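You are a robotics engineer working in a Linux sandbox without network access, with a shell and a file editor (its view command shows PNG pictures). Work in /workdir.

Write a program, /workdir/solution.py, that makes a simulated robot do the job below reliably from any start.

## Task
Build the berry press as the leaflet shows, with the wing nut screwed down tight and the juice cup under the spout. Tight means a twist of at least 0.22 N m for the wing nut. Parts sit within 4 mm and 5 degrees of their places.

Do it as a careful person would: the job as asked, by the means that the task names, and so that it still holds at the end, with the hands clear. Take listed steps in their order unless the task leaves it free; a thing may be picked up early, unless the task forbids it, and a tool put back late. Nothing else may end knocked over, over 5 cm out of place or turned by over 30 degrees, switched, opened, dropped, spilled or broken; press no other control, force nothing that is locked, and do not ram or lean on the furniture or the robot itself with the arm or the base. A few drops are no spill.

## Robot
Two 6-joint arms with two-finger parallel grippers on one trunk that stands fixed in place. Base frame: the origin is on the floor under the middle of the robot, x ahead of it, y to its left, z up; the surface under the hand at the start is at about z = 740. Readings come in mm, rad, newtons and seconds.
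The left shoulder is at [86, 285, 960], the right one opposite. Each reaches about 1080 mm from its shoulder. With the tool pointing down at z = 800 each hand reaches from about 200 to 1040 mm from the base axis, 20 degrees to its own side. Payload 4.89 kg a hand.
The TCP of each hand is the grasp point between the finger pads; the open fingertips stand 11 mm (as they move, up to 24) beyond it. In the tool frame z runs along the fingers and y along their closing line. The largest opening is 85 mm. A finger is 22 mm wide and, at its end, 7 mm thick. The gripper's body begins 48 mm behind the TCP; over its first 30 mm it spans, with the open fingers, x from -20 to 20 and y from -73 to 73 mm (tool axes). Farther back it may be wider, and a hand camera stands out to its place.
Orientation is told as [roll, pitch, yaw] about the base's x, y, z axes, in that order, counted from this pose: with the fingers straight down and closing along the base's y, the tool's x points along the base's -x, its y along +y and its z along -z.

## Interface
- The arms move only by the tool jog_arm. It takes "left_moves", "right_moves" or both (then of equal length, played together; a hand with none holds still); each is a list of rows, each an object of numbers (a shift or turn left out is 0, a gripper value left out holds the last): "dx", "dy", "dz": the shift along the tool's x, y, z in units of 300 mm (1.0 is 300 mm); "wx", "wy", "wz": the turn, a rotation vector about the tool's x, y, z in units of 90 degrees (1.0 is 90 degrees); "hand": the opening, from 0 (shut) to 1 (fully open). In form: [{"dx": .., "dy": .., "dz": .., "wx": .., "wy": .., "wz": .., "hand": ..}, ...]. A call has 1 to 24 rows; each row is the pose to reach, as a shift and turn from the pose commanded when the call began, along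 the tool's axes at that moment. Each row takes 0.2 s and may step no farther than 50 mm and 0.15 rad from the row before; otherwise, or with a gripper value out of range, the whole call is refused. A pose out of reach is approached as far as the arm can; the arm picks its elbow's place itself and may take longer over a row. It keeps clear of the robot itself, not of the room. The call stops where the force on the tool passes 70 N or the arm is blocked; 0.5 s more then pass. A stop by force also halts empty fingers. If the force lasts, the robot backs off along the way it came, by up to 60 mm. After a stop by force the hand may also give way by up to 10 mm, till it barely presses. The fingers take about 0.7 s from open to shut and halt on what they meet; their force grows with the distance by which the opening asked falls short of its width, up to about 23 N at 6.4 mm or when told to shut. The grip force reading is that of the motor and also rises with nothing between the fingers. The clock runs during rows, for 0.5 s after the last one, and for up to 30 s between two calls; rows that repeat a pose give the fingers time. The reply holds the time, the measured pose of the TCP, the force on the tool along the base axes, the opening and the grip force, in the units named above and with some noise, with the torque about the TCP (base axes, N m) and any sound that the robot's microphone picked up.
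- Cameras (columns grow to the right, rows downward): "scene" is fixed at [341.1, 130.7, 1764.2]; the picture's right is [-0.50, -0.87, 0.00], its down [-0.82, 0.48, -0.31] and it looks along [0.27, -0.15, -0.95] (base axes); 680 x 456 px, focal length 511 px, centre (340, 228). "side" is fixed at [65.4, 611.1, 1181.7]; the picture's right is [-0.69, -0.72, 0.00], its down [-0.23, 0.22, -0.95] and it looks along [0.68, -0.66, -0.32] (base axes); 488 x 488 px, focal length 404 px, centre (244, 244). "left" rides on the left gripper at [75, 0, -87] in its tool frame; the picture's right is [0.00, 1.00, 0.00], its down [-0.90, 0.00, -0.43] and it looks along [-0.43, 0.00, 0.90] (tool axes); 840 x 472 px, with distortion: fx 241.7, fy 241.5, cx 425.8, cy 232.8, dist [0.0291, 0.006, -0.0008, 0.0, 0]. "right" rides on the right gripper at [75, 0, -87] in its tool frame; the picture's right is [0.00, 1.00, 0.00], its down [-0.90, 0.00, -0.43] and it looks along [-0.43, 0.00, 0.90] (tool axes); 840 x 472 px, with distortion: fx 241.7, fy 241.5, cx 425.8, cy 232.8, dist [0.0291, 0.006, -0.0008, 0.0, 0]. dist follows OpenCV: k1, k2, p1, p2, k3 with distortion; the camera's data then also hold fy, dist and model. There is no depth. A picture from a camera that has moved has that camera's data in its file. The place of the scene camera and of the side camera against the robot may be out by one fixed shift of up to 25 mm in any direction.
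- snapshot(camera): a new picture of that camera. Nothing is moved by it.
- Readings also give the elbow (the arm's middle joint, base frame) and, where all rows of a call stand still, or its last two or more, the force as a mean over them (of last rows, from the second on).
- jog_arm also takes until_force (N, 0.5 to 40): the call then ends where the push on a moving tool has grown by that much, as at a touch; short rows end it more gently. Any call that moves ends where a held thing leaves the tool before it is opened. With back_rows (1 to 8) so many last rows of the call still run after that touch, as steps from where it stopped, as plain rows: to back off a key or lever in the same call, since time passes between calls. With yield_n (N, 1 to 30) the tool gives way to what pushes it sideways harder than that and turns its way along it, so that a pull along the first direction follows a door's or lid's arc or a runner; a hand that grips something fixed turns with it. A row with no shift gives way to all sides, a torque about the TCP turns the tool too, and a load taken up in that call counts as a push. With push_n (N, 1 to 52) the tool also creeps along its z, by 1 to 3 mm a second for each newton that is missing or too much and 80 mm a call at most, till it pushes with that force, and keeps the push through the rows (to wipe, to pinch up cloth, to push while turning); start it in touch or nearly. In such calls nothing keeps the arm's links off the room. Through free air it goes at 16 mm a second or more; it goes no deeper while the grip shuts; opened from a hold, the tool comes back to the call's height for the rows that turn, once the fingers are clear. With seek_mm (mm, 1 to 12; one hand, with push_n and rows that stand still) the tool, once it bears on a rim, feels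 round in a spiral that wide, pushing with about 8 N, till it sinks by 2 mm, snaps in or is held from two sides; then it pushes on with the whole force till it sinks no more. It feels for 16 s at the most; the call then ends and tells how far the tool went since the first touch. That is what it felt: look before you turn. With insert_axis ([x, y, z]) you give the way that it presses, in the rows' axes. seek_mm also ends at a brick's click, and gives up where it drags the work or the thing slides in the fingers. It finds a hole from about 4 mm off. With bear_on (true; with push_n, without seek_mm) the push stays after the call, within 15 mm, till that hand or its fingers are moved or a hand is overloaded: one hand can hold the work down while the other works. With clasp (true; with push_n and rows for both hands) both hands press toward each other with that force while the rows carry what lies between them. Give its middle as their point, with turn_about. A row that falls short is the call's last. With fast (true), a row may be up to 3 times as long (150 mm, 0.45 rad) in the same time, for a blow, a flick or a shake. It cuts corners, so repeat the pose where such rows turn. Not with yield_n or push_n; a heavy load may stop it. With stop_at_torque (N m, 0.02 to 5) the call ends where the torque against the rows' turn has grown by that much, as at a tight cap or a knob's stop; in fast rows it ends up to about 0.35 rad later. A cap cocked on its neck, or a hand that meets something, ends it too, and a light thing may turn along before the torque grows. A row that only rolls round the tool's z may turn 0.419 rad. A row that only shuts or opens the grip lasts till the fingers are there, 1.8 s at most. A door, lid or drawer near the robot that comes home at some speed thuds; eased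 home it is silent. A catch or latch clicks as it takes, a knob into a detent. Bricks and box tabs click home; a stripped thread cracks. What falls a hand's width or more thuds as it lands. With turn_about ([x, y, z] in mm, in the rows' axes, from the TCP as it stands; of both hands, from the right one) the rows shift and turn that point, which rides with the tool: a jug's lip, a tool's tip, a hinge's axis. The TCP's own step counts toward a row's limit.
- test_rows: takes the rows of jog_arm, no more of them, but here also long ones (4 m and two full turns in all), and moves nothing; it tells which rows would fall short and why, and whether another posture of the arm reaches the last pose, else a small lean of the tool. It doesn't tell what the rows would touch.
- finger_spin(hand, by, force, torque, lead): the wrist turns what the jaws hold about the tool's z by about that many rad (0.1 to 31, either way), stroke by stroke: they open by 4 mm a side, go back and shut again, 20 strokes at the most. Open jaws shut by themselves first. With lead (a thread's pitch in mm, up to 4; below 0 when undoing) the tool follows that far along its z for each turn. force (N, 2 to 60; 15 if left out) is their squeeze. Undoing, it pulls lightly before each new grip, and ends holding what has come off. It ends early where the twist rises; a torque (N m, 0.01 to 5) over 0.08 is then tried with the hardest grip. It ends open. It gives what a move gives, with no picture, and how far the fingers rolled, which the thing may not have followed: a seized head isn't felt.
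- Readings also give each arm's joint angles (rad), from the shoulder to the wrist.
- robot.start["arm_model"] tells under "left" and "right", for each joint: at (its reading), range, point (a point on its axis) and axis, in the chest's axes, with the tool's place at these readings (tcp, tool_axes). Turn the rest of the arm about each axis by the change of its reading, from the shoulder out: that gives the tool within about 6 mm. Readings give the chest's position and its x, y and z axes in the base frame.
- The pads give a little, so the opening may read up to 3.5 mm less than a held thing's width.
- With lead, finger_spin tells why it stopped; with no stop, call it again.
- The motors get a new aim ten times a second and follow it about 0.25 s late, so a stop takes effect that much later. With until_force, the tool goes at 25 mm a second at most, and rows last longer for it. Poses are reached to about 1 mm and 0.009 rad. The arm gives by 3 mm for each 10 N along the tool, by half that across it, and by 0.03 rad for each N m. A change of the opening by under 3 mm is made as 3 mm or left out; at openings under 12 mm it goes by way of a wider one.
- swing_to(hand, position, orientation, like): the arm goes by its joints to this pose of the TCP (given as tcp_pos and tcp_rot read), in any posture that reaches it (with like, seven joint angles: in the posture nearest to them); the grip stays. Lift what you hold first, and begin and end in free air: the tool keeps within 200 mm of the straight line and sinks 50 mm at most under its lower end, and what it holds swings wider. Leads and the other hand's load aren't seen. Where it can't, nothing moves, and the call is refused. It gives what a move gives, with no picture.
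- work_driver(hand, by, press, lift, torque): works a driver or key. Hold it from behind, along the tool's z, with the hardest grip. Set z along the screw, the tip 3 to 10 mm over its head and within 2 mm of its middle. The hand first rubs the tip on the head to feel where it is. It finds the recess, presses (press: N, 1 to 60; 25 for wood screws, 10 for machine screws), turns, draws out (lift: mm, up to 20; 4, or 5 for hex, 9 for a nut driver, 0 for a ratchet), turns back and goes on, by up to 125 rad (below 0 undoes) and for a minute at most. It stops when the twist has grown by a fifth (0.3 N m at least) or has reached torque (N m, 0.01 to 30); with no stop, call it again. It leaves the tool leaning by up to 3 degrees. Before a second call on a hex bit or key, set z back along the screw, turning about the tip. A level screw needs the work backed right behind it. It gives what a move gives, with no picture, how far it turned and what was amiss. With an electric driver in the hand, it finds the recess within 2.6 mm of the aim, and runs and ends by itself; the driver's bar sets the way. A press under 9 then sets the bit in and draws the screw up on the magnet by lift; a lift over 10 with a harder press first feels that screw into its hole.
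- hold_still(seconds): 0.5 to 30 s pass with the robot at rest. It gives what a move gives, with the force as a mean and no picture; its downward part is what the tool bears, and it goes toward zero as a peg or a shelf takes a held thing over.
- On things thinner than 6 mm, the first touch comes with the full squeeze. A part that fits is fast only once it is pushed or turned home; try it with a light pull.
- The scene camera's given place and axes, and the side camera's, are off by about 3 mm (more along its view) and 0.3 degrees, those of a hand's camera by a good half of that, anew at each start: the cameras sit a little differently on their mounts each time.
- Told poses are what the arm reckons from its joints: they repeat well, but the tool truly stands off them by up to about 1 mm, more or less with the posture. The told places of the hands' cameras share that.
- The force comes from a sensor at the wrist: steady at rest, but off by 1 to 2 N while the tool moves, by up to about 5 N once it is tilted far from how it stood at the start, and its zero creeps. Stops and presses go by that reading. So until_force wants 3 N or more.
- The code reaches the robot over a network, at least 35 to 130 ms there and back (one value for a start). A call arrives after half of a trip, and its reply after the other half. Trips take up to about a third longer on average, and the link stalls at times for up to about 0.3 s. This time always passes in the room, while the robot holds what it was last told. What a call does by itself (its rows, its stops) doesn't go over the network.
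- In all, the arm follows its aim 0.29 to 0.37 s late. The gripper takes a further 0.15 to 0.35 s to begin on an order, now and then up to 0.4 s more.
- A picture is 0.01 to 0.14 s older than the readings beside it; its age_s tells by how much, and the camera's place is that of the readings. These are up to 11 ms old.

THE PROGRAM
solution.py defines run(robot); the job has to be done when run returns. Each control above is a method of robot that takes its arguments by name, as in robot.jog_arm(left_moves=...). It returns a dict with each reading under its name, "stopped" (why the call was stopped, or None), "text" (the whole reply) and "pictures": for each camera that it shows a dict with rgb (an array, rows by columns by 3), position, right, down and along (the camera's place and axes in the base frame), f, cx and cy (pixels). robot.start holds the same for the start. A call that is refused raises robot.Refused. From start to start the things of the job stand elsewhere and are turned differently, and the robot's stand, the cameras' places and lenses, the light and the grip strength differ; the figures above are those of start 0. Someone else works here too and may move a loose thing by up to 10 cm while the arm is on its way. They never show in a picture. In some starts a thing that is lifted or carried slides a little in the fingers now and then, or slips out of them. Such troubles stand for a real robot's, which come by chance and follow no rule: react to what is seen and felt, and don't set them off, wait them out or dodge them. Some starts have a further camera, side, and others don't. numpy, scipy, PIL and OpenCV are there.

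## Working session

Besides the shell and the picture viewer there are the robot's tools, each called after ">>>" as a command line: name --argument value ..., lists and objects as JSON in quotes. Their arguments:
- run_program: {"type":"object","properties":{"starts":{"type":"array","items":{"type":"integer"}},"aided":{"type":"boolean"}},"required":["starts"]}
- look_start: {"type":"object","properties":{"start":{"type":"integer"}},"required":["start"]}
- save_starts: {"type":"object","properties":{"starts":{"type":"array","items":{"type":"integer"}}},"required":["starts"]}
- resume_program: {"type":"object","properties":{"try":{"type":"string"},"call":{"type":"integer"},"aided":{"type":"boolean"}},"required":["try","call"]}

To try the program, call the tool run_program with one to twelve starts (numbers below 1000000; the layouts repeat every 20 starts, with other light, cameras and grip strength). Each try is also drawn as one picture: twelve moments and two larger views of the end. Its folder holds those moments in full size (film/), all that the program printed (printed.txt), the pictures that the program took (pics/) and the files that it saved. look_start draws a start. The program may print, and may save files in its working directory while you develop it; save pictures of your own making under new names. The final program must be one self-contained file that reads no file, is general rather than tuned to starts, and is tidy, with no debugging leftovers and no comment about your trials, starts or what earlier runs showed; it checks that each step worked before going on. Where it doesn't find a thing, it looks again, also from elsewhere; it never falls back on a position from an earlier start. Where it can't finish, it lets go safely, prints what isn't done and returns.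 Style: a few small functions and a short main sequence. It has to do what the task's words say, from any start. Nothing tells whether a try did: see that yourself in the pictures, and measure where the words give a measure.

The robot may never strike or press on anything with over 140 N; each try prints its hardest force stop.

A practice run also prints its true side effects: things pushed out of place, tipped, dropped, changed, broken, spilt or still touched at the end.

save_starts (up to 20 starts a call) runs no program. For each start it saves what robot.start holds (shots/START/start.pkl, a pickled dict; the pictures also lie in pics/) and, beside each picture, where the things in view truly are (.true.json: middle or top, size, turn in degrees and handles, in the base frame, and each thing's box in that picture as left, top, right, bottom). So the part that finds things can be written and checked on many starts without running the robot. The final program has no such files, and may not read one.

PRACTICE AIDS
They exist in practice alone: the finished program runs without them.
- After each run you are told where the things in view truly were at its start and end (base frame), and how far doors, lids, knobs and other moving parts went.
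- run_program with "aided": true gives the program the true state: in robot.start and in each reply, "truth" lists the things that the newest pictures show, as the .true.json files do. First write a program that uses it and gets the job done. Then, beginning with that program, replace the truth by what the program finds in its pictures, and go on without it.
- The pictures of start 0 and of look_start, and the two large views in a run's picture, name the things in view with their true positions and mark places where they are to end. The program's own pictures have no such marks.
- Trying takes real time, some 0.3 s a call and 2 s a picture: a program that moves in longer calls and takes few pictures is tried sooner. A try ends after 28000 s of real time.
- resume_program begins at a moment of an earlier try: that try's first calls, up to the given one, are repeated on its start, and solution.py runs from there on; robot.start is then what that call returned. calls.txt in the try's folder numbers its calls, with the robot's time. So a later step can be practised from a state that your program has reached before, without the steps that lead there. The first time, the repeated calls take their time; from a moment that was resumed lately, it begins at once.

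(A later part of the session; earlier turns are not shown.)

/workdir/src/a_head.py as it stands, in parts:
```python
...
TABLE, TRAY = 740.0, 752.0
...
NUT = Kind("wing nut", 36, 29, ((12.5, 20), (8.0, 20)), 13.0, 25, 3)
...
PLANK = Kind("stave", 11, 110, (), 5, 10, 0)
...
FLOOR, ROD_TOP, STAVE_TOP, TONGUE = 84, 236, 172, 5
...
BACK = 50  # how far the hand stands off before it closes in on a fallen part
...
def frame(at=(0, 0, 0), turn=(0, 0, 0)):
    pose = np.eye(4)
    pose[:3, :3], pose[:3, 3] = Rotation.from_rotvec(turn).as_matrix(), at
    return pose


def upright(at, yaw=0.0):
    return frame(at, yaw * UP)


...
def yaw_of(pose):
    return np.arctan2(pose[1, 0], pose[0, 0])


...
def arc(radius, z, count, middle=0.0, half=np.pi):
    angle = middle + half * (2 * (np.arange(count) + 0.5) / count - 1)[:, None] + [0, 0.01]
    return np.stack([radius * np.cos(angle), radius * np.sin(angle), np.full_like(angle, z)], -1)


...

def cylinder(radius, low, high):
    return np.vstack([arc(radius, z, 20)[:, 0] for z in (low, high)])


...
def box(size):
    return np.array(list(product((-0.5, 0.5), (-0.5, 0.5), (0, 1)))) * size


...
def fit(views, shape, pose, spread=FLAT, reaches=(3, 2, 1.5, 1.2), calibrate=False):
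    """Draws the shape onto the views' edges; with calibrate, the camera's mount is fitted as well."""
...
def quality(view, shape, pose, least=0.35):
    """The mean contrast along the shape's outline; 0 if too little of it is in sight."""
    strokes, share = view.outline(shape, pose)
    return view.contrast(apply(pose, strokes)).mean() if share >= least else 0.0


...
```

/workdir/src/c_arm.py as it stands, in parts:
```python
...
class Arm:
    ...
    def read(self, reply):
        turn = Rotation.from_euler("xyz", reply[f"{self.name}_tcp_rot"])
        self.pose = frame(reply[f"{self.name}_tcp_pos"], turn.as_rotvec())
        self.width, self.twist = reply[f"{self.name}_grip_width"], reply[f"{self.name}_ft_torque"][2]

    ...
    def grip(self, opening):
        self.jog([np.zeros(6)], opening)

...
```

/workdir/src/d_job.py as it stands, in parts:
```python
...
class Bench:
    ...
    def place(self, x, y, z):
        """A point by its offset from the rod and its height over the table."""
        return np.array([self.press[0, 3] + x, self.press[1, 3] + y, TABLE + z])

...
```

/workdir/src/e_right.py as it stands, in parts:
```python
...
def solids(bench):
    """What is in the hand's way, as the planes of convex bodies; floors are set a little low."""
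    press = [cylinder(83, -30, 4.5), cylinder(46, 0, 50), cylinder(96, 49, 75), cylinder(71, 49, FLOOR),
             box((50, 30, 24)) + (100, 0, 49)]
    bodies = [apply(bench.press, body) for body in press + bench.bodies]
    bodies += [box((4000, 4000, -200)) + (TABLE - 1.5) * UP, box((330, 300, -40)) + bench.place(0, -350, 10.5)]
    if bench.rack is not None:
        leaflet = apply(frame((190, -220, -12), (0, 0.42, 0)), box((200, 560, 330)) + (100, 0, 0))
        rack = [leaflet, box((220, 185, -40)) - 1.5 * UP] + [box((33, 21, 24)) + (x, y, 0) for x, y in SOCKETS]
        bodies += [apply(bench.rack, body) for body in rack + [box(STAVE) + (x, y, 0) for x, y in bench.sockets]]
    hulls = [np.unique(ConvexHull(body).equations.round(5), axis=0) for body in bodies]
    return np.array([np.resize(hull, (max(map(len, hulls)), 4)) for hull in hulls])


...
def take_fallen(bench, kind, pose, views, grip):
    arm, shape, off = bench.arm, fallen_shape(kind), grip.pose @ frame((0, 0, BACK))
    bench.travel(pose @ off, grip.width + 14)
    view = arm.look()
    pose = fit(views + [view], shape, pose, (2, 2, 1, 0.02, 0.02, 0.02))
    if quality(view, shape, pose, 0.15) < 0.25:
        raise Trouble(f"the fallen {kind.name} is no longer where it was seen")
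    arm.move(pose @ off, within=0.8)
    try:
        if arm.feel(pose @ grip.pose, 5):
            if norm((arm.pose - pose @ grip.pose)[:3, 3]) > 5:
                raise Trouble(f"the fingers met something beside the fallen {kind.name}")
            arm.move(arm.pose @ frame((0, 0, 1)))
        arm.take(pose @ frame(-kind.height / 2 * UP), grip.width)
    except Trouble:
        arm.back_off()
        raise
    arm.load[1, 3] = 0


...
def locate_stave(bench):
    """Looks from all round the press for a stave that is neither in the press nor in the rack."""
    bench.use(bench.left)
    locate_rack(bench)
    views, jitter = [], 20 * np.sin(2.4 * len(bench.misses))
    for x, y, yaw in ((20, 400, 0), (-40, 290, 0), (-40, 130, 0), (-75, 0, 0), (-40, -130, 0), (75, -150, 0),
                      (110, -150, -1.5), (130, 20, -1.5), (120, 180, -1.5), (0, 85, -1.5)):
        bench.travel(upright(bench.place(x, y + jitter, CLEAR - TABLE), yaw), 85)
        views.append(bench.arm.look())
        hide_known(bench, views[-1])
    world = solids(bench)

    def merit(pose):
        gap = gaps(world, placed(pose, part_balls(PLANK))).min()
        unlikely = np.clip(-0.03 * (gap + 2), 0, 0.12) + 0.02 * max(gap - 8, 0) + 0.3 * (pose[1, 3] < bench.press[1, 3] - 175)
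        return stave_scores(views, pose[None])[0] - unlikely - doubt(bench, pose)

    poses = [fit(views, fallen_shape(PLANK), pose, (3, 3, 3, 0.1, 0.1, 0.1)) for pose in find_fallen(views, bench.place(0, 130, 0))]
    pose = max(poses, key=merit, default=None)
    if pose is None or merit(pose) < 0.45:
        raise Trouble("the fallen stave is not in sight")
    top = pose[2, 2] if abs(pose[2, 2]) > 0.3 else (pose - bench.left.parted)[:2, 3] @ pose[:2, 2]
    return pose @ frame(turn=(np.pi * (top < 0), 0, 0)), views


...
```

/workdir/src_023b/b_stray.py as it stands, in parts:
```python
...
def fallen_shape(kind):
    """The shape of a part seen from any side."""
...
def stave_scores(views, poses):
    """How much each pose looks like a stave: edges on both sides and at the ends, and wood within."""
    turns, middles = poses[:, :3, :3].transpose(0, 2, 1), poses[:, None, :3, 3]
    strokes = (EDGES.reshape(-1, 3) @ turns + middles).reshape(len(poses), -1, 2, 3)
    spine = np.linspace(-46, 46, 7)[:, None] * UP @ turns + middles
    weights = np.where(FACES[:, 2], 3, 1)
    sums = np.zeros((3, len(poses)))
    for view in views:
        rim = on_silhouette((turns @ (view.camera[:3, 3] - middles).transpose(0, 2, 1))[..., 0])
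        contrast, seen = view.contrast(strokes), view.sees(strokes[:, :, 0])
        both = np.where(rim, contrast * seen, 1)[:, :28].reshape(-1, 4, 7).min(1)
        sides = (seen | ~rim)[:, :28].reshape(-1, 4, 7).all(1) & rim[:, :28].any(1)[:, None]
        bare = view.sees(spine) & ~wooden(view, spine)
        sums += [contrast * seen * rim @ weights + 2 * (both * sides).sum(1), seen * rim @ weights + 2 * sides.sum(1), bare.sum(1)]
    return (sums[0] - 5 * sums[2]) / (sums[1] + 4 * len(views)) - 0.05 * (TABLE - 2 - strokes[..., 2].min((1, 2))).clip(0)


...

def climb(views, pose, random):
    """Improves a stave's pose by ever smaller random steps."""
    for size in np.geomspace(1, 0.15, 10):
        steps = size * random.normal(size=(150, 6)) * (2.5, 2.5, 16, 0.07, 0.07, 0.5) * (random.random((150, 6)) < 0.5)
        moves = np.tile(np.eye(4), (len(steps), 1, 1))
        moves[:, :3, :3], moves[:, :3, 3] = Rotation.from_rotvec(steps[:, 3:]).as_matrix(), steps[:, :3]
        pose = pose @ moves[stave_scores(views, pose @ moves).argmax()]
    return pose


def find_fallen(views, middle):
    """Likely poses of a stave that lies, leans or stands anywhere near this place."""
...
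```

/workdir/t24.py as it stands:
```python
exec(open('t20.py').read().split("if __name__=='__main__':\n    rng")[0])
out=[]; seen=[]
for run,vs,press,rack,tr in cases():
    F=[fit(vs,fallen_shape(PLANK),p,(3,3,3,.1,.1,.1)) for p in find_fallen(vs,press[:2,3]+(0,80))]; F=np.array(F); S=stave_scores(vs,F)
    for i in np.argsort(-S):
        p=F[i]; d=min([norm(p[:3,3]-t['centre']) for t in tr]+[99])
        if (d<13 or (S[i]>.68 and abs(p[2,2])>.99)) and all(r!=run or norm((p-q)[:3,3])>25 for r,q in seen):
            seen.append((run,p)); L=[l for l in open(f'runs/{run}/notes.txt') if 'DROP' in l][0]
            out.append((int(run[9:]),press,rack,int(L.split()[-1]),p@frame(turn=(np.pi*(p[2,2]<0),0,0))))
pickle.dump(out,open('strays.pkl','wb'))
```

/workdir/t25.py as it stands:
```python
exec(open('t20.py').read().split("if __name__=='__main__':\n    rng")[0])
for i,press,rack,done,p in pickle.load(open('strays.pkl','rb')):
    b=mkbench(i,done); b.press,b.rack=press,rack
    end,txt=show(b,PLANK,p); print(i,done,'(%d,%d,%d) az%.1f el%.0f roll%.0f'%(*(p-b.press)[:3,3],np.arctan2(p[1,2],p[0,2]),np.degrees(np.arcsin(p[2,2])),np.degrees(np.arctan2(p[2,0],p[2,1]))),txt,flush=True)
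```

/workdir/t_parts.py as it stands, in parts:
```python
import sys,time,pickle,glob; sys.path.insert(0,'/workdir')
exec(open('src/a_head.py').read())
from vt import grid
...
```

View /workdir/v/a.png

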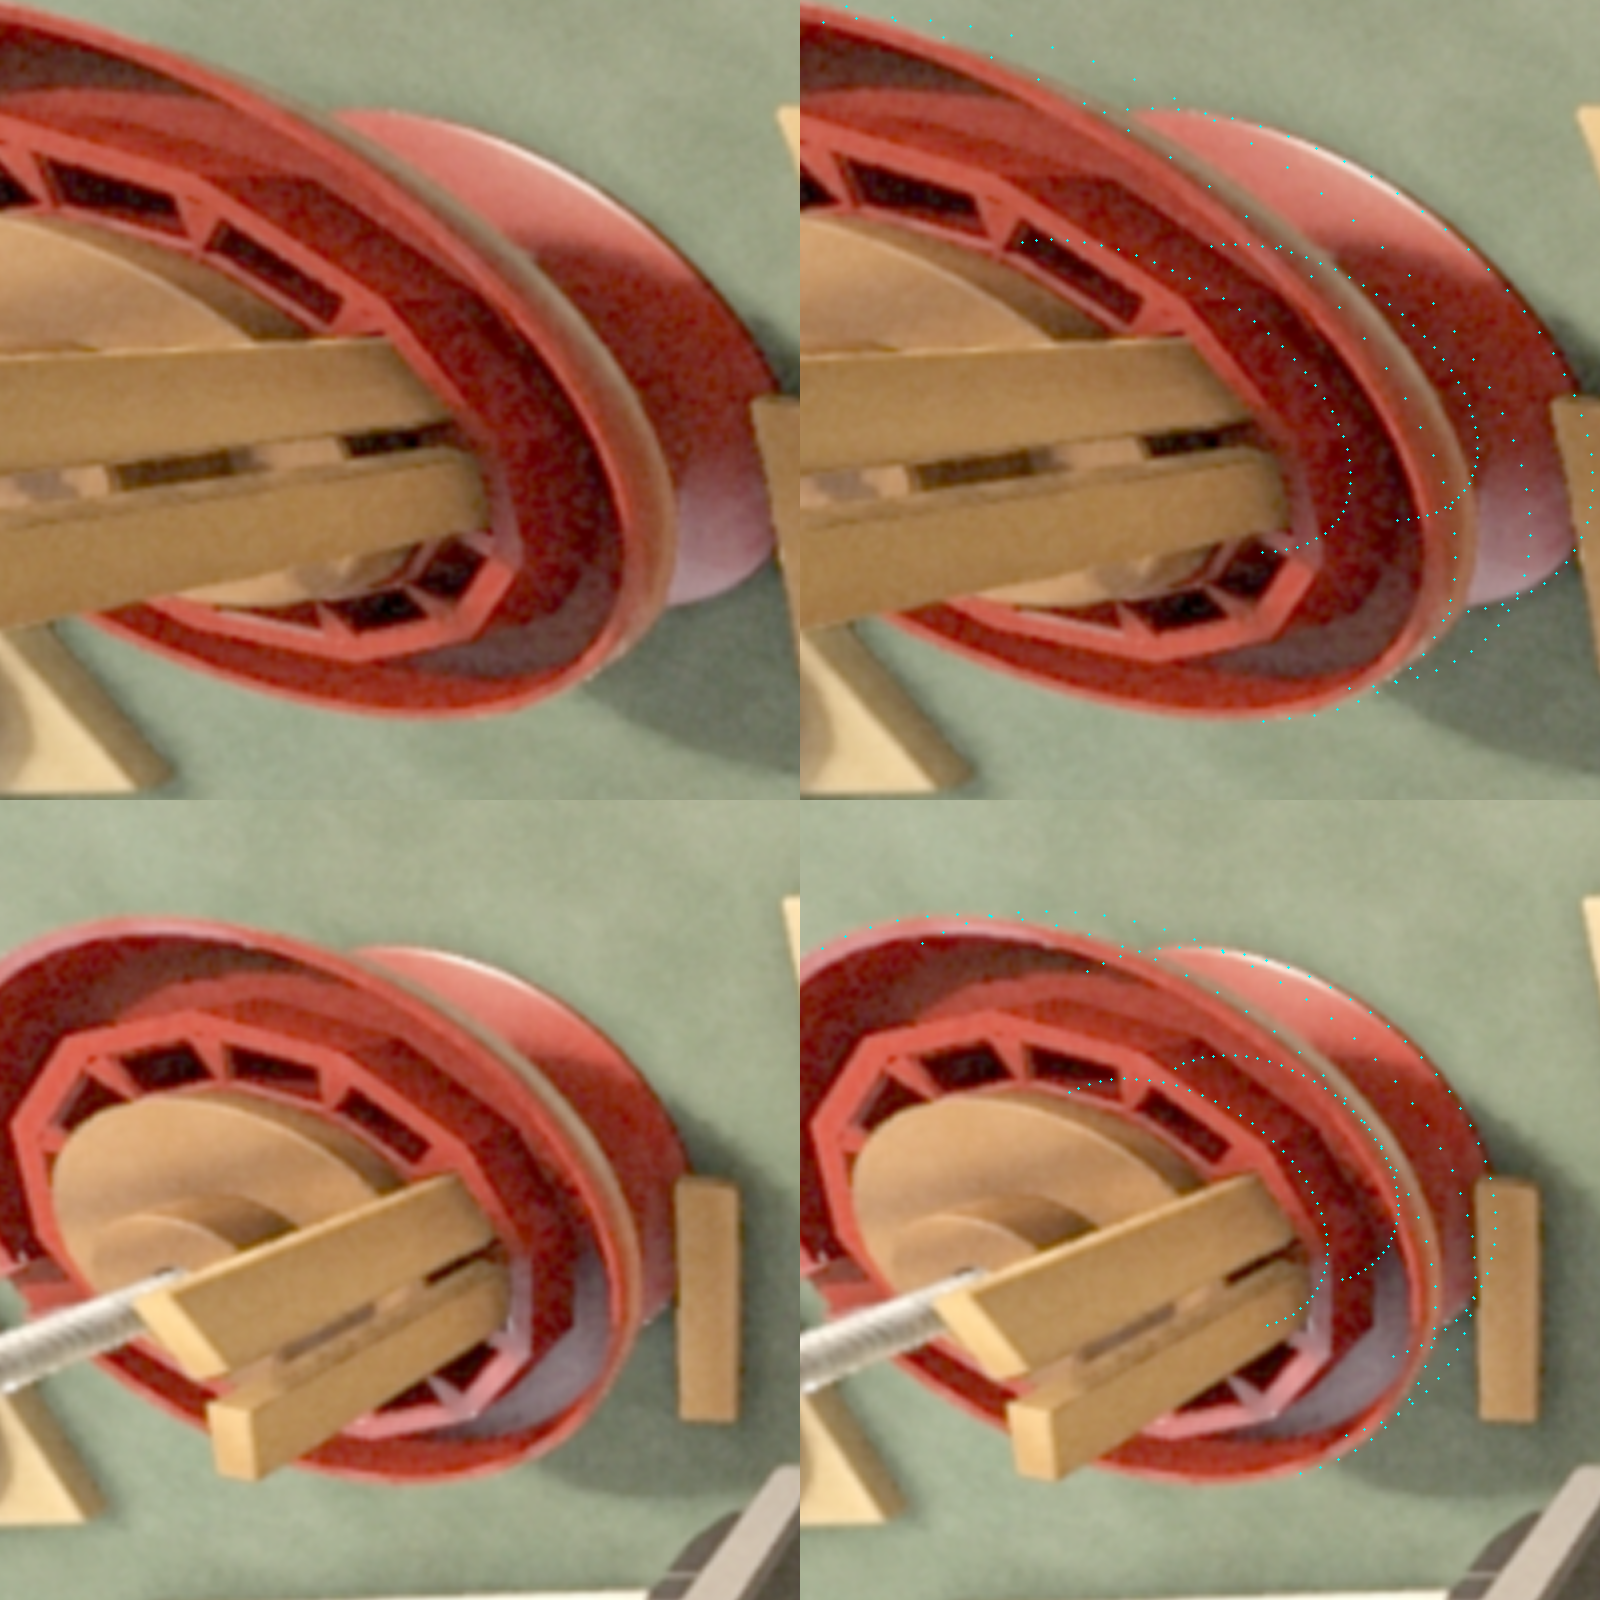

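```bash
cd /workdir && python3 - <<'E'
s=open('src/a_head.py').read()
s=s.replace('''def cylinder(radius, low, high):
    return np.vstack([arc(radius, z, 20)[:, 0] for z in (low, high)])''','''def cylinder(radius, low, high, taper=0):
    return np.vstack([arc(radius - taper, low, 20)[:, 0], arc(radius, high, 20)[:, 0]])''')
open('src/a_head.py','w').write(s)
s=open('src/b_stray.py').read()
s=s.replace('''    return (sums[0] - 5 * sums[2]) / (sums[1] + 4 * len(views)) - 0.05 * (TABLE - 2 - strokes[..., 2].min((1, 2))).clip(0)
''','''    sunk, edgewise = (TABLE - 2 - strokes[..., 2].min((1, 2))).clip(0), abs(poses[:, 2, 0] * poses[:, 2, 1])
    return (sums[0] - 5 * sums[2]) / (sums[1] + 4 * len(views)) - 0.05 * sunk - 0.15 * edgewise
''')
s=s.replace('''def climb(views, pose, random):
    """Improves a stave's pose by ever smaller random steps."""
    for size in np.geomspace(1, 0.15, 10):
        steps = size * random.normal(size=(150, 6)) * (2.5, 2.5, 16, 0.07, 0.07, 0.5) * (random.random((150, 6)) < 0.5)
        moves = np.tile(np.eye(4), (len(steps), 1, 1))
        moves[:, :3, :3], moves[:, :3, 3] = Rotation.from_rotvec(steps[:, 3:]).as_matrix(), steps[:, :3]
        pose = pose @ moves[stave_scores(views, pose @ moves).argmax()]
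    return pose
''','''def fit_fallen(views, kind, pose, spread):
    """Fits a fallen part, but for its roll about its own axis, which outlines tell badly."""
    for _ in range(2):
        fitted = fit(views, fallen_shape(kind), pose, spread)
        pose = fitted @ upright((0, 0, 0), -yaw_of(inv(pose) @ fitted) * (kind is not NUT))
    return pose


def climb(views, pose, random):
    """Improves a stave's pose by ever smaller random steps."""
    for size in np.geomspace(1, 0.15, 10):
        steps = size * random.normal(size=(150, 6)) * (2.5, 2.5, 16, 0.07, 0.07, 0.5) * (random.random((150, 6)) < 0.5)
        moves = np.tile(np.eye(4), (len(steps), 1, 1))
        moves[:, :3, :3], moves[:, :3, 3] = Rotation.from_rotvec(steps[:, 3:]).as_matrix(), steps[:, :3]
        pose = pose @ moves[stave_scores(views, pose @ moves).argmax()]
    rolled = [pose @ upright((0, 0, 0), roll) for roll in np.arctan2(pose[2, 1], pose[2, 0]) + np.arange(6) * np.pi / 6]
    poses = np.array([fit_fallen(views, PLANK, guess, (3, 3, 3, 0.1, 0.1, 0.1)) for guess in [pose] + rolled])
    return poses[stave_scores(views, poses).argmax()]
''')
open('src/b_stray.py','w').write(s)
s=open('src/e_right.py').read()
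s=s.replace('''    press = [cylinder(83, -30, 4.5), cylinder(46, 0, 50), cylinder(96, 49, 75), cylinder(71, 49, FLOOR),
             box((50, 30, 24)) + (100, 0, 49)]''','''    press = [cylinder(81, -30, 4), cylinder(46, 0, 55), cylinder(95.5, 53, 75, 8), cylinder(71, 53, FLOOR),
             box((50, 30, 22)) + (100, 0, 51)]''')
s=s.replace('''    poses = [fit(views, fallen_shape(PLANK), pose, (3, 3, 3, 0.1, 0.1, 0.1)) for pose in find_fallen(views, bench.place(0, 130, 0))]
    pose = max(poses, key=merit, default=None)''','''    pose = max(find_fallen(views, bench.place(0, 130, 0)), key=merit, default=None)''')
s=s.replace("    pose = fit(views + [view], shape, pose, (2, 2, 1, 0.02, 0.02, 0.02))\n    if quality(view, shape, pose, 0.15) < 0.25:","    pose = fit_fallen(views + [view], kind, pose, (2, 2, 1, 0.02, 0.02, 0.02))\n    if quality(view, fallen_shape(kind), pose, 0.15) < 0.25:")
s=s.replace("arm, shape, off = bench.arm, fallen_shape(kind), grip.pose @ frame((0, 0, BACK))","arm, off = bench.arm, grip.pose @ frame((0, 0, BACK))")
open('src/e_right.py','w').write(s)
E
sed -i 's/F=\[fit(vs,fallen_shape(PLANK),p,(3,3,3,.1,.1,.1)) for p in find_fallen(vs,press\[:2,3\]+(0,80))\]/F=find_fallen(vs,press[:2,3]+(0,80))/' t24.py; time python3 t24.py && python3 t25.py
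```

```text
0 4 (82,56,18) az2.7 el11 roll180 NONE
0 4 (-113,31,11) az-2.3 el0 roll-89 l w10 slant 54 c7 tilt 36 yaw 0.8 -> UP (-91,146) yaw 0.0 out [0.0, 0.0, 4.0] 2s
0 4 (-172,23,13) az-0.8 el15 roll-2 l w22 slant -54 c19 tilt 21 yaw -0.8 -> UP (-91,191) yaw -1.6 out [0.0, 0.0, 30.0] 1s
1 0 (-28,118,55) az2.0 el90 roll162 l w22 slant 0 c0 tilt 0 yaw -1.5 -> UP (-115,159) yaw 1.6 out [0.0, 0.0, 4.0] 2s
12 3 (43,95,54) az2.3 el90 roll109 l w22 slant 6 c0 tilt 6 yaw 1.1 -> UP (-66,167) yaw -1.5 out [0.0, 0.0, 15.0] 1s
15 0 (37,154,36) az-2.9 el14 roll0 NONE
15 0 (56,196,75) az-2.5 el69 roll-96 l w22 slant -12 c10 tilt 23 yaw -1.1 -> UP (-90,139) yaw -1.6 out [-45.0, 0.0, 30.0] 1s
2 0 (-8,59,114) az-0.8 el58 roll-28 l w22 slant -30 c1 tilt 15 yaw -1.2 -> UP (-65,159) yaw -1.6 out [-37.0, 65.0, 4.0] 2s
3 0 (-70,48,86) az-1.9 el1 roll0 l w22 slant -54 c7 tilt 37 yaw 1.2 -> UP (-84,145) yaw 1.6 out [0.0, 0.0, 4.0] 1s
4 4 (-2,136,62) az-1.6 el27 roll-180 l w22 slant -60 c19 tilt 3 yaw -1.6 -> UP (-78,223) yaw -1.6 out [0.0, 0.0, 15.0] 2s
4 4 (37,138,23) az1.5 el11 roll89 l w10 slant 90 c9 tilt 11 yaw -1.6 -> lay (-33,456) yaw 1.6 out [-10.0, 17.0, 15.0] 1s
5 2 (104,137,54) az-0.5 el90 roll-60 l w10 slant 0 c0 tilt 0 yaw 0.0 -> UP (106,186) yaw 0.0 out [0.0, 0.0, 15.0] 3s
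5 2 (-104,135,11) az-3.1 el0 roll-92 l w10 slant 48 c7 tilt 42 yaw -0.0 -> UP (31,184) yaw 0.0 out [0.0, 0.0, 4.0] 1s
6 1 (-18,75,117) az-1.3 el89 roll5 l w22 slant 0 c0 tilt 1 yaw -1.2 -> UP (-114,173) yaw -1.6 out [0.0, 75.0, 4.0] 3s
6 1 (-109,144,37) az1.6 el28 roll-176 l w22 slant 60 c2 tilt 4 yaw -1.6 -> UP (-114,173) yaw -1.6 out [0.0, 0.0, 4.0] 1s
7 4 (15,123,32) az1.8 el26 roll-95 l w10 slant -60 c2 tilt 6 yaw 1.8 -> UP (0,161) yaw 0.0 out [10.0, 17.0, 30.0] 2s
7 4 (131,40,9) az-2.4 el4 roll-180 l w22 slant -90 c9 tilt 4 yaw -2.4 -> lay (-30,438) yaw 1.6 out [10.0, 17.0, 15.0] 1s
8 3 (-46,111,12) az1.1 el7 roll0 l w22 slant -66 c17 tilt 17 yaw 1.1 -> lay (-30,437) yaw 1.6 out [0.0, 20.0, 30.0] 2s
9 2 (100,183,86) az1.3 el62 roll-140 l w22 slant 0 c0 tilt 28 yaw -1.1 -> UP (-51,163) yaw -1.6 out [10.0, -17.0, 15.0] 1s
9 2 (9,145,54) az-1.8 el24 roll0 l w22 slant -78 c13 tilt 12 yaw -1.8 -> lay (-7,440) yaw 1.6 out [0.0, 0.0, 30.0] 2s
real	3m51.603s
user	3m45.873s
sys	0m6.180s
```

```bash
cd /workdir; ls; wc -l src/*; cat build.sh
```

```text
body.py
build.sh
left0.pkl
lib0.py
lib1.py
lib2.py
lib3.py
meas.py
o1.txt
o2.txt
pics
right0.pkl
runs
shots
solution.py
src
src_017
src_021
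src_023b
start0
strays.pkl
t1.py
t10.py
t11.py
t12.py
t13.py
t14.py
t15.py
t16.py
t17.py
t18.py
t19.py
t2.py
t20.py
t21.py
t22.py
t23.py
t24.py
t25.py
t26.py
t3.py
t4.py
t5.py
t6.py
t7.py
t8.py
t9.py
t_dims.py
t_lib.py
t_mock.py
t_parts.py
tr.py
truth.py
v
vt.py
x1.py
x_drop.py
x_exp.py
x_fall.py
x_feed.py
  372 src/a_head.py
  111 src/b_find.py
  157 src/b_stray.py
  146 src/c_arm.py
  516 src/d_job.py
  227 src/e_right.py
   40 src/f_run.py
   79 src/z_dev.py
 1648 total
#!/bin/bash
# build.sh [final] : concatenates the sources into solution.py
cd /workdir; cat src/[a-f]_*.py > solution.py
[ "$1" = final ] || cat src/z_dev.py >> solution.py
[ -n "$2" ] && cat $2 >> solution.py
python3 -c "import solution" && wc -l solution.py
```

```bash
cd /workdir; cat src/a_head.py
```

```text
"""Builds the berry press: board, staves, hoop, spacers, washer, wing nut and cup.

Things are found by fitting their outlines to the edges in the hand cameras' pictures.
Lengths are in mm and angles in rad. A pose is a 4x4 matrix in the base frame; a thing's
origin is the middle of its underside, and the x axis of the press runs along its spout.
"""
from collections import namedtuple
from itertools import combinations, product

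import cv2
import numpy as np
from numpy.linalg import inv, norm
from scipy.spatial import ConvexHull
from scipy.spatial.transform import Rotation

TABLE, TRAY = 740.0, 752.0
UP = np.array([0.0, 0.0, 1.0])

# rings: (radius, height) of the round edges seen from above; foot: radius of the underside;
# width: what the jaws close on; clear: how far above the underside the fingertips stay.
Kind = namedtuple("Kind", "name radius height rings foot width clear")
BOARD = Kind("pressing board", 49, 34, ((21.2, 34), (6.7, 34), (48.5, 13.8)), 48.8, 44, 18)
HOOP = Kind("hoop", 68, 19, ((67.5, 18.7), (54.9, 18.7)), 67.6, 13, 7)
SPACER = Kind("spacer", 24, 28, ((23.6, 28), (8.9, 28), (6.9, 25.8)), 24.0, 47, 5)
WASHER = Kind("washer", 19, 10, ((18.5, 9.7), (8.1, 9.7)), 19.2, 37, 1.5)
NUT = Kind("wing nut", 36, 29, ((12.5, 20), (8.0, 20)), 13.0, 25, 3)
CUP = Kind("cup", 28, 42, ((27.1, 42.4), (24.4, 42.4)), 25.5, 53, 14)
KINDS = (BOARD, HOOP, SPACER, WASHER, NUT, CUP)
PLANK = Kind("stave", 11, 110, (), 5, 10, 0)

# The press, with heights above the table.
FLOOR, ROD_TOP, STAVE_TOP, TONGUE = 84, 236, 172, 5
POCKET_RADIUS, CUP_DISTANCE = 55.8, 136.3
STAVE = np.array([22.0, 10.0, 110.0])
SOCKETS = [(x, y) for y in (-67.5, -22.5, 22.5, 67.5) for x in (-75, 0, 75)]
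SEAT_HOOP, SEAT_NUT = 156, 212

CLEAR = 1030  # height of the TCP at which the fingers pass over the finished press
LOW = 808  # height at which a carried part passes over the other loose ones
LOWEST = 933  # height of the TCP at which the palm still clears the rod
PITCHES = (0, 0.14, 0.28, 0.42)  # leaning the hand back adds reach
TIGHT = 0.32  # N m
BACK = 50  # how far the hand stands off before it closes in on a fallen part
ATTEMPTS = 8


class Trouble(Exception):
    """A step went wrong in a way that another attempt may mend."""


# ---------------------------------------------------------------- geometry

def frame(at=(0, 0, 0), turn=(0, 0, 0)):
    pose = np.eye(4)
    pose[:3, :3], pose[:3, 3] = Rotation.from_rotvec(turn).as_matrix(), at
    return pose


def upright(at, yaw=0.0):
    return frame(at, yaw * UP)


def apply(pose, points):
    return np.asarray(points, float) @ pose[:3, :3].T + pose[:3, 3]


def shifted(pose, by):
    return frame(by) @ pose


def nudged(pose, step):
    """The pose shifted by step[:3] and turned about its own origin by step[3:]."""
    return frame(pose[:3, 3] + step[:3], step[3:]) @ shifted(pose, -pose[:3, 3])


def yaw_of(pose):
    return np.arctan2(pose[1, 0], pose[0, 0])


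def tilt_of(pose):
    """The level rotation vector that takes the vertical into the pose's z axis."""
    axis = np.cross(UP, pose[:3, 2])
    return axis * np.arctan2(norm(axis), pose[2, 2]) / max(norm(axis), 1e-9)


def angle_of(pose):
    return Rotation.from_matrix(pose[:3, :3]).magnitude()


def apart(a, b):
    return norm(a[:2, 3] - b[:2, 3])


def wrap(angle, period=2 * np.pi):
    return (angle + period / 2) % period - period / 2


# ---------------------------------------------------------------- outlines
# An outline is an (n, 2, 3) array of short strokes along a thing's edges. A shape is a
# function that gives the outline seen from an eye, both in the thing's own frame.

def arc(radius, z, count, middle=0.0, half=np.pi):
    angle = middle + half * (2 * (np.arange(count) + 0.5) / count - 1)[:, None] + [0, 0.01]
    return np.stack([radius * np.cos(angle), radius * np.sin(angle), np.full_like(angle, z)], -1)


def line(a, b, count):
    along = ((np.arange(count) + 1) / (count + 1))[:, None] + [0, 0.01]
    return np.array(a) + along[..., None] * np.subtract(b, a)


def rectangle(x, y, z, x_count, y_count):
    return np.vstack([line((-x, s * y, z), (x, s * y, z), x_count) for s in (-1, 1)]
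                     + [line((s * x, -y, z), (s * x, y, z), y_count) for s in (-1, 1)])


def cylinder(radius, low, high, taper=0):
    return np.vstack([arc(radius - taper, low, 20)[:, 0], arc(radius, high, 20)[:, 0]])


def hoop_pieces(z):
    return [np.vstack([arc(r, z + rise, 3, k * np.pi / 6, 0.42)[:, 0] for r in (54, 69) for rise in (0, HOOP.height)])
            for k in range(12)]


def box(size):
    return np.array(list(product((-0.5, 0.5), (-0.5, 0.5), (0, 1)))) * size


def ring_outline(kind):
    return np.vstack([arc(radius, z, int(14 + radius / 2)) for radius, z in kind.rings])


def top_shape(kind):
    outline = ring_outline(kind)
    return lambda eye: outline


def wing_outline(eye_x):
    ridge = [line((13, y, 18.5), (30, y, 28), 4) for y in (-2.8, 2.8)] + [line((30, y, 28), (36, y, 24), 1) for y in (-2.8, 2.8)]
    end = 10 if eye_x > 36 else 24
    return np.vstack(ridge + [line((35.7, -3, end), (35.7, 3, end), 2)])


def part_shape(kind):
    def shape(eye):
        parts = [ring_outline(kind)]
        spread = np.hypot(*eye[:2])
        if spread > kind.foot + 0.2 * eye[2]:
            half = 0.75 * np.arccos(kind.foot / spread)
            parts.append(arc(kind.foot, 0.3, 10, np.arctan2(eye[1], eye[0]), half))
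        if kind is NUT:
            parts += [wing_outline(-eye[0]) * (-1, 1, 1), wing_outline(eye[0])]
        return np.vstack(parts)
    return shape


def press_shape(eye):
    sector = np.vstack([rectangle(5.1, 11.05, FLOOR, 2, 3) + [POCKET_RADIUS, 0, 0],
                        line((69.6, -18.6, FLOOR), (69.6, 18.6, FLOOR), 5)])
    parts = [apply(upright((0, 0, 0), k * np.pi / 6), sector) for k in range(12)]
    parts += [arc(radius, 75.4, 60, np.pi, np.pi - 0.3) for radius in (91.9, 94.8)]
    parts += [line((100, y, 4.6), (136, y, 4.6), 8) for y in (-34.2, 34.2)]
    return np.vstack(parts + [arc(34.2, 4.6, 24, 0, np.pi / 2) + [136, 0, 0]])


def stave_top():
    return rectangle(10.5, 4.6, STAVE[2] - 0.3, 4, 2)


def stave_shape(eye):
    corners = [(x, y) for x in (-11, 11) for y in (-5, 5) if eye[0] * x > x * x or eye[1] * y > y * y]
    return np.vstack([stave_top()] + [line((x, y, 80), (x, y, 108), 3) for x, y in corners])


def rack_shape(sockets):
    outline = np.vstack([rectangle(110, 92.4, 0, 30, 30)] + [stave_top() + [x, y, 0] for x, y in sockets])
    return lambda eye: outline


# ---------------------------------------------------------------- pictures

def fingertip(width):
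    """How far the fingertips stand beyond the TCP at this opening."""
    return np.sqrt(57.15 ** 2 - (width / 2 - 5.2) ** 2) - 32.4


def sample(image, pixels):
    flat = np.clip(pixels, -9, 2000).astype(np.float32).reshape(-1, pixels.shape[-2], 2)
    values = cv2.remap(image, flat, None, cv2.INTER_LINEAR, borderMode=cv2.BORDER_REPLICATE)
    return values.reshape(pixels.shape[:-1] + image.shape[2:])


def edge_field(image, grain):
    """Two channels: the cosine and sine of twice the edges' direction, faded where they are faint."""
    gx, gy = (cv2.Sobel(image, cv2.CV_32F, *order, scale=1 / 8) for order in ((1, 0), (0, 1)))
    xx, yy, xy = (gx * gx).sum(2), (gy * gy).sum(2), (gx * gy).sum(2)
    return np.dstack([yy - xx, -2 * xy]) / (xx + yy + np.float32(grain ** 2))[..., None]


def doubled(strokes):
    angle = 2 * np.arctan2(*np.moveaxis(strokes[..., 1, :2] - strokes[..., 0, :2], -1, 0)[::-1])
    return np.stack([np.cos(angle), np.sin(angle)], -1)


class View:
    """A hand camera's picture, with a map of what is hidden in it."""

    def __init__(self, picture, arm):
        self.arm, self.lens, self.tool = arm, picture, arm.pose
        self.image = cv2.GaussianBlur(np.sqrt(picture["rgb"].astype(np.float32) / 255), (0, 0), 0.6)
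        self.grain = max(0.015, 2.5 * np.median(norm(np.diff(self.image, axis=0), axis=2)))
        self.field = edge_field(self.image, self.grain)
        axes = np.array([picture["right"], picture["down"], picture["along"]]).T
        self.told = frame(picture["position"], Rotation.from_matrix(axes).as_rotvec())
        self.cover = np.zeros(self.image.shape[:2], np.float32)
        self.cover[:3] = self.cover[375:] = self.cover[:, :3] = self.cover[:, -3:] = 9999
        half, tip = arm.width / 2, fingertip(arm.width)
        finger = [(x, half + y, z - tip) for x in (-12, 12) for y, z in ((-0.5, -1), (8, -1), (15, 22), (15, 40), (-0.5, 40))]
        links = [(x, half + y, z - tip) for x, y, z in ((8, 3, 42), (8, 29, 49), (-11, 0, 38), (40, 75, 70), (40, 0, 70))]
        for corners, side in product((finger, links), (-1, 1)):
            self.hide(apply(arm.pose, np.multiply(corners, (1, side, 1))), 9999)

    @property
    def camera(self):
        return self.told @ self.arm.mount

    def project(self, points):
        local = apply(inv(self.camera), points)
        x, y = np.moveaxis(local[..., :2] / np.maximum(local[..., 2:], 1), -1, 0)
        k1, k2, p1, p2, k3 = self.lens["dist"]
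        r = x * x + y * y
        gain = 1 + r * (k1 + r * (k2 + r * k3))
        u = x * gain + 2 * p1 * x * y + p2 * (r + 2 * x * x)
        v = y * gain + 2 * p2 * x * y + p1 * (r + 2 * y * y)
        return np.stack([self.lens["f"] * u + self.lens["cx"], self.lens["fy"] * v + self.lens["cy"]], -1)

    def hide(self, corners, below=None):
        """Marks a convex body as hiding what lies lower than it."""
        mask = np.zeros(self.cover.shape, np.uint8)
        hull = cv2.convexHull(np.clip(self.project(corners), -3000, 3000).round().astype(np.int32))
        cv2.fillConvexPoly(mask, hull, 1)
        below = corners[:, 2].min() + 1 if below is None else below
        self.cover = np.maximum(self.cover, cv2.dilate(mask, None) * np.float32(below))

    def sees(self, points):
        return sample(self.cover, self.project(points)) < points[..., 2]

    def outline(self, shape, pose):
        """The strokes of the shape that are in sight, in its own frame, and their share of all."""
        strokes = shape(apply(inv(pose), self.camera[:3, 3]))
        seen = self.sees(apply(pose, strokes[:, 0]))
        return strokes[seen], seen.mean()

    def contrast(self, strokes):
        """From -1 to 1: how well the picture's edges run along each stroke."""
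        pixels = self.project(strokes)
        return (sample(self.field, pixels[..., 0, :]) * doubled(pixels)).sum(-1)

    def colour(self, points):
        return np.median(sample(self.image, self.project(points)), 0) ** 2

    def edges(self, strokes, reach):
        """The strongest edge across each stroke: its pixel, its normal and whether there is one."""
        start, end = np.moveaxis(self.project(strokes), 1, 0)
        normal = (end - start)[:, ::-1] * [-1, 1] / norm(end - start, axis=1)[:, None]
        offsets = np.arange(-reach - 1, reach + 1.1, 0.25)
        profile = sample(self.image, start[:, None] + offsets[:, None] * normal[:, None])
        slope, offsets = norm(profile[:, 6:] - profile[:, :-6], axis=2) / 1.5, offsets[3:-3]
        peak = (slope[:, 1:-1] >= slope[:, :-2]) & (slope[:, 1:-1] > slope[:, 2:])
        rank = peak * slope[:, 1:-1] * np.exp(-(offsets[1:-1] / reach) ** 2)
        best, rows = rank.argmax(1) + 1, np.arange(len(strokes))
        before, top, after = (slope[rows, best + k] for k in (-1, 0, 1))
        offset = offsets[best] + 0.25 * np.clip((before - after) / (2 * (before - 2 * top + after) - 1e-9), -1, 1)
        return start + offset[:, None] * normal, normal, (rank.max(1) > 0) & (top > 0.7 * self.grain)


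class Plan:
    """A view redrawn as seen from straight above, for sliding outlines over an area."""
    STEP, BORDER = 1.4, 106

    def __init__(self, view, middle=None, span=(220, 260)):
        self.view, self.fields = view, {}
        middle = apply(view.tool, (-15, 0, 0)) if middle is None else middle
        self.x, self.y = (m + self.STEP * np.arange(-int(s / self.STEP) - self.BORDER, int(s / self.STEP) + self.BORDER)
                          for m, s in zip(middle, span))

    def field(self, z):
        if z not in self.fields:
            x, y = np.meshgrid(self.x[::4], self.y[::4])
            coarse = self.view.project(np.dstack([x, y, np.full_like(x, z)])).clip(-99, 2000).astype(np.float32)
            pixels = cv2.warpAffine(coarse, np.diag([4.0, 4, 1])[:2], (len(self.x), len(self.y)))
            field = edge_field(sample(self.view.image, pixels), 1.5 * self.view.grain)
            self.fields[z] = cv2.split(field * (sample(self.view.cover, pixels) < z)[..., None])
        return self.fields[z]

    def search(self, shape, poses, count):
        """The poses, each slid level to where the shape matches best: so many places, best first."""
        b, scores = self.BORDER, []
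        eye = self.view.camera[:3, 3] - (self.x.mean(), self.y.mean(), 0)
        for pose in poses:
            strokes = apply(pose, shape(apply(inv(pose), eye)))
            score = np.zeros((len(self.y) - 2 * b, len(self.x) - 2 * b), np.float32)
            directions = doubled((strokes - eye) / (eye[2] - strokes[..., 2:])) / len(strokes)
            for (x, y, z), weights in zip(strokes[:, 0], directions):
                column, row = b + round(x / self.STEP), b + round(y / self.STEP)
                for channel, weight in zip(self.field(2 * round(z / 2)), weights):
                    cv2.scaleAdd(channel[row:row + score.shape[0], column:column + score.shape[1]], weight, score, score)
            scores.append(score)
        best = np.max(scores, 0)
        rows, columns = np.nonzero((best == cv2.dilate(best, np.ones((15, 15)))) & (best > 0.15))
        peaks = sorted(zip(rows, columns), key=lambda peak: -best[peak])[:count]
        return [shifted(poses[np.argmax([s[r, c] for s in scores])], (self.x[b + c], self.y[b + r], 0)) for r, c in peaks]


# ---------------------------------------------------------------- fitting
# How far a fit may be expected to move a pose: x, y, z and the turns about them.
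FLAT = (20, 20, 0, 0, 0, 0.3)
LOOSE = (20, 20, 6, 0.2, 0.2, 0.3)
MOUNT = (2, 2, 2, 0.004, 0.004, 0.004)


def fit(views, shape, pose, spread=FLAT, reaches=(3, 2, 1.5, 1.2), calibrate=False):
    """Draws the shape onto the views' edges; with calibrate, the camera's mount is fitted as well."""
    arm = views[0].arm
    mount, scale = arm.mount, np.r_[spread, np.multiply(MOUNT, calibrate)]
    free = np.flatnonzero(scale)
    state = np.zeros(12)
    for reach in reaches:
        found = []
        for view in views:
            strokes = view.outline(shape, nudged(pose, state[:6]))[0]
            if len(strokes):
                pixels, normals, real = view.edges(apply(nudged(pose, state[:6]), strokes), reach)
                found.append((view, strokes[real, 0], pixels[real], normals[real]))

        def misses(trial):
            now, arm.mount = nudged(pose, trial[:6]), nudged(mount, trial[6:])
            return np.concatenate([[]] + [((view.project(apply(now, points)) - pixels) * normals).sum(1)
                                          for view, points, pixels, normals in found])

        for _ in range(3):
            miss = misses(state)
            slopes = np.array([misses(state + 1e-4 * scale * np.eye(12)[k]) - miss for k in free]) / 1e-4
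            weighted = slopes / (1 + (miss / (0.3 * reach)) ** 2) / (0.5 * reach) ** 2
            pull = weighted @ miss + state[free] / scale[free]
            state[free] -= scale[free] * np.linalg.solve(weighted @ slopes.T + np.eye(len(free)), pull)
        arm.mount = nudged(mount, state[6:])
    return nudged(pose, state[:6])


def quality(view, shape, pose, least=0.35):
    """The mean contrast along the shape's outline; 0 if too little of it is in sight."""
    strokes, share = view.outline(shape, pose)
    return view.contrast(apply(pose, strokes)).mean() if share >= least else 0.0


def slide(view, shape, pose, span, axes=np.eye(3)[:2]):
    """The pose shifted along two axes, by up to span, to where the outline matches best."""
    strokes = view.outline(shape, pose)[0]
    if not len(strokes):
        return pose
    shifts = np.array(list(product(np.linspace(-span, span, 17), repeat=2))) @ axes
    scores = view.contrast(apply(pose, strokes) + shifts[:, None, None]).mean(1)
    return shifted(pose, shifts[scores.argmax()])


def spin(view, shape, pose, angles):
    """The pose turned about its z axis by that angle at which the outline matches best."""
    return max((pose @ upright((0, 0, 0), a) for a in angles), key=lambda p: quality(view, shape, p, 0.1))
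```

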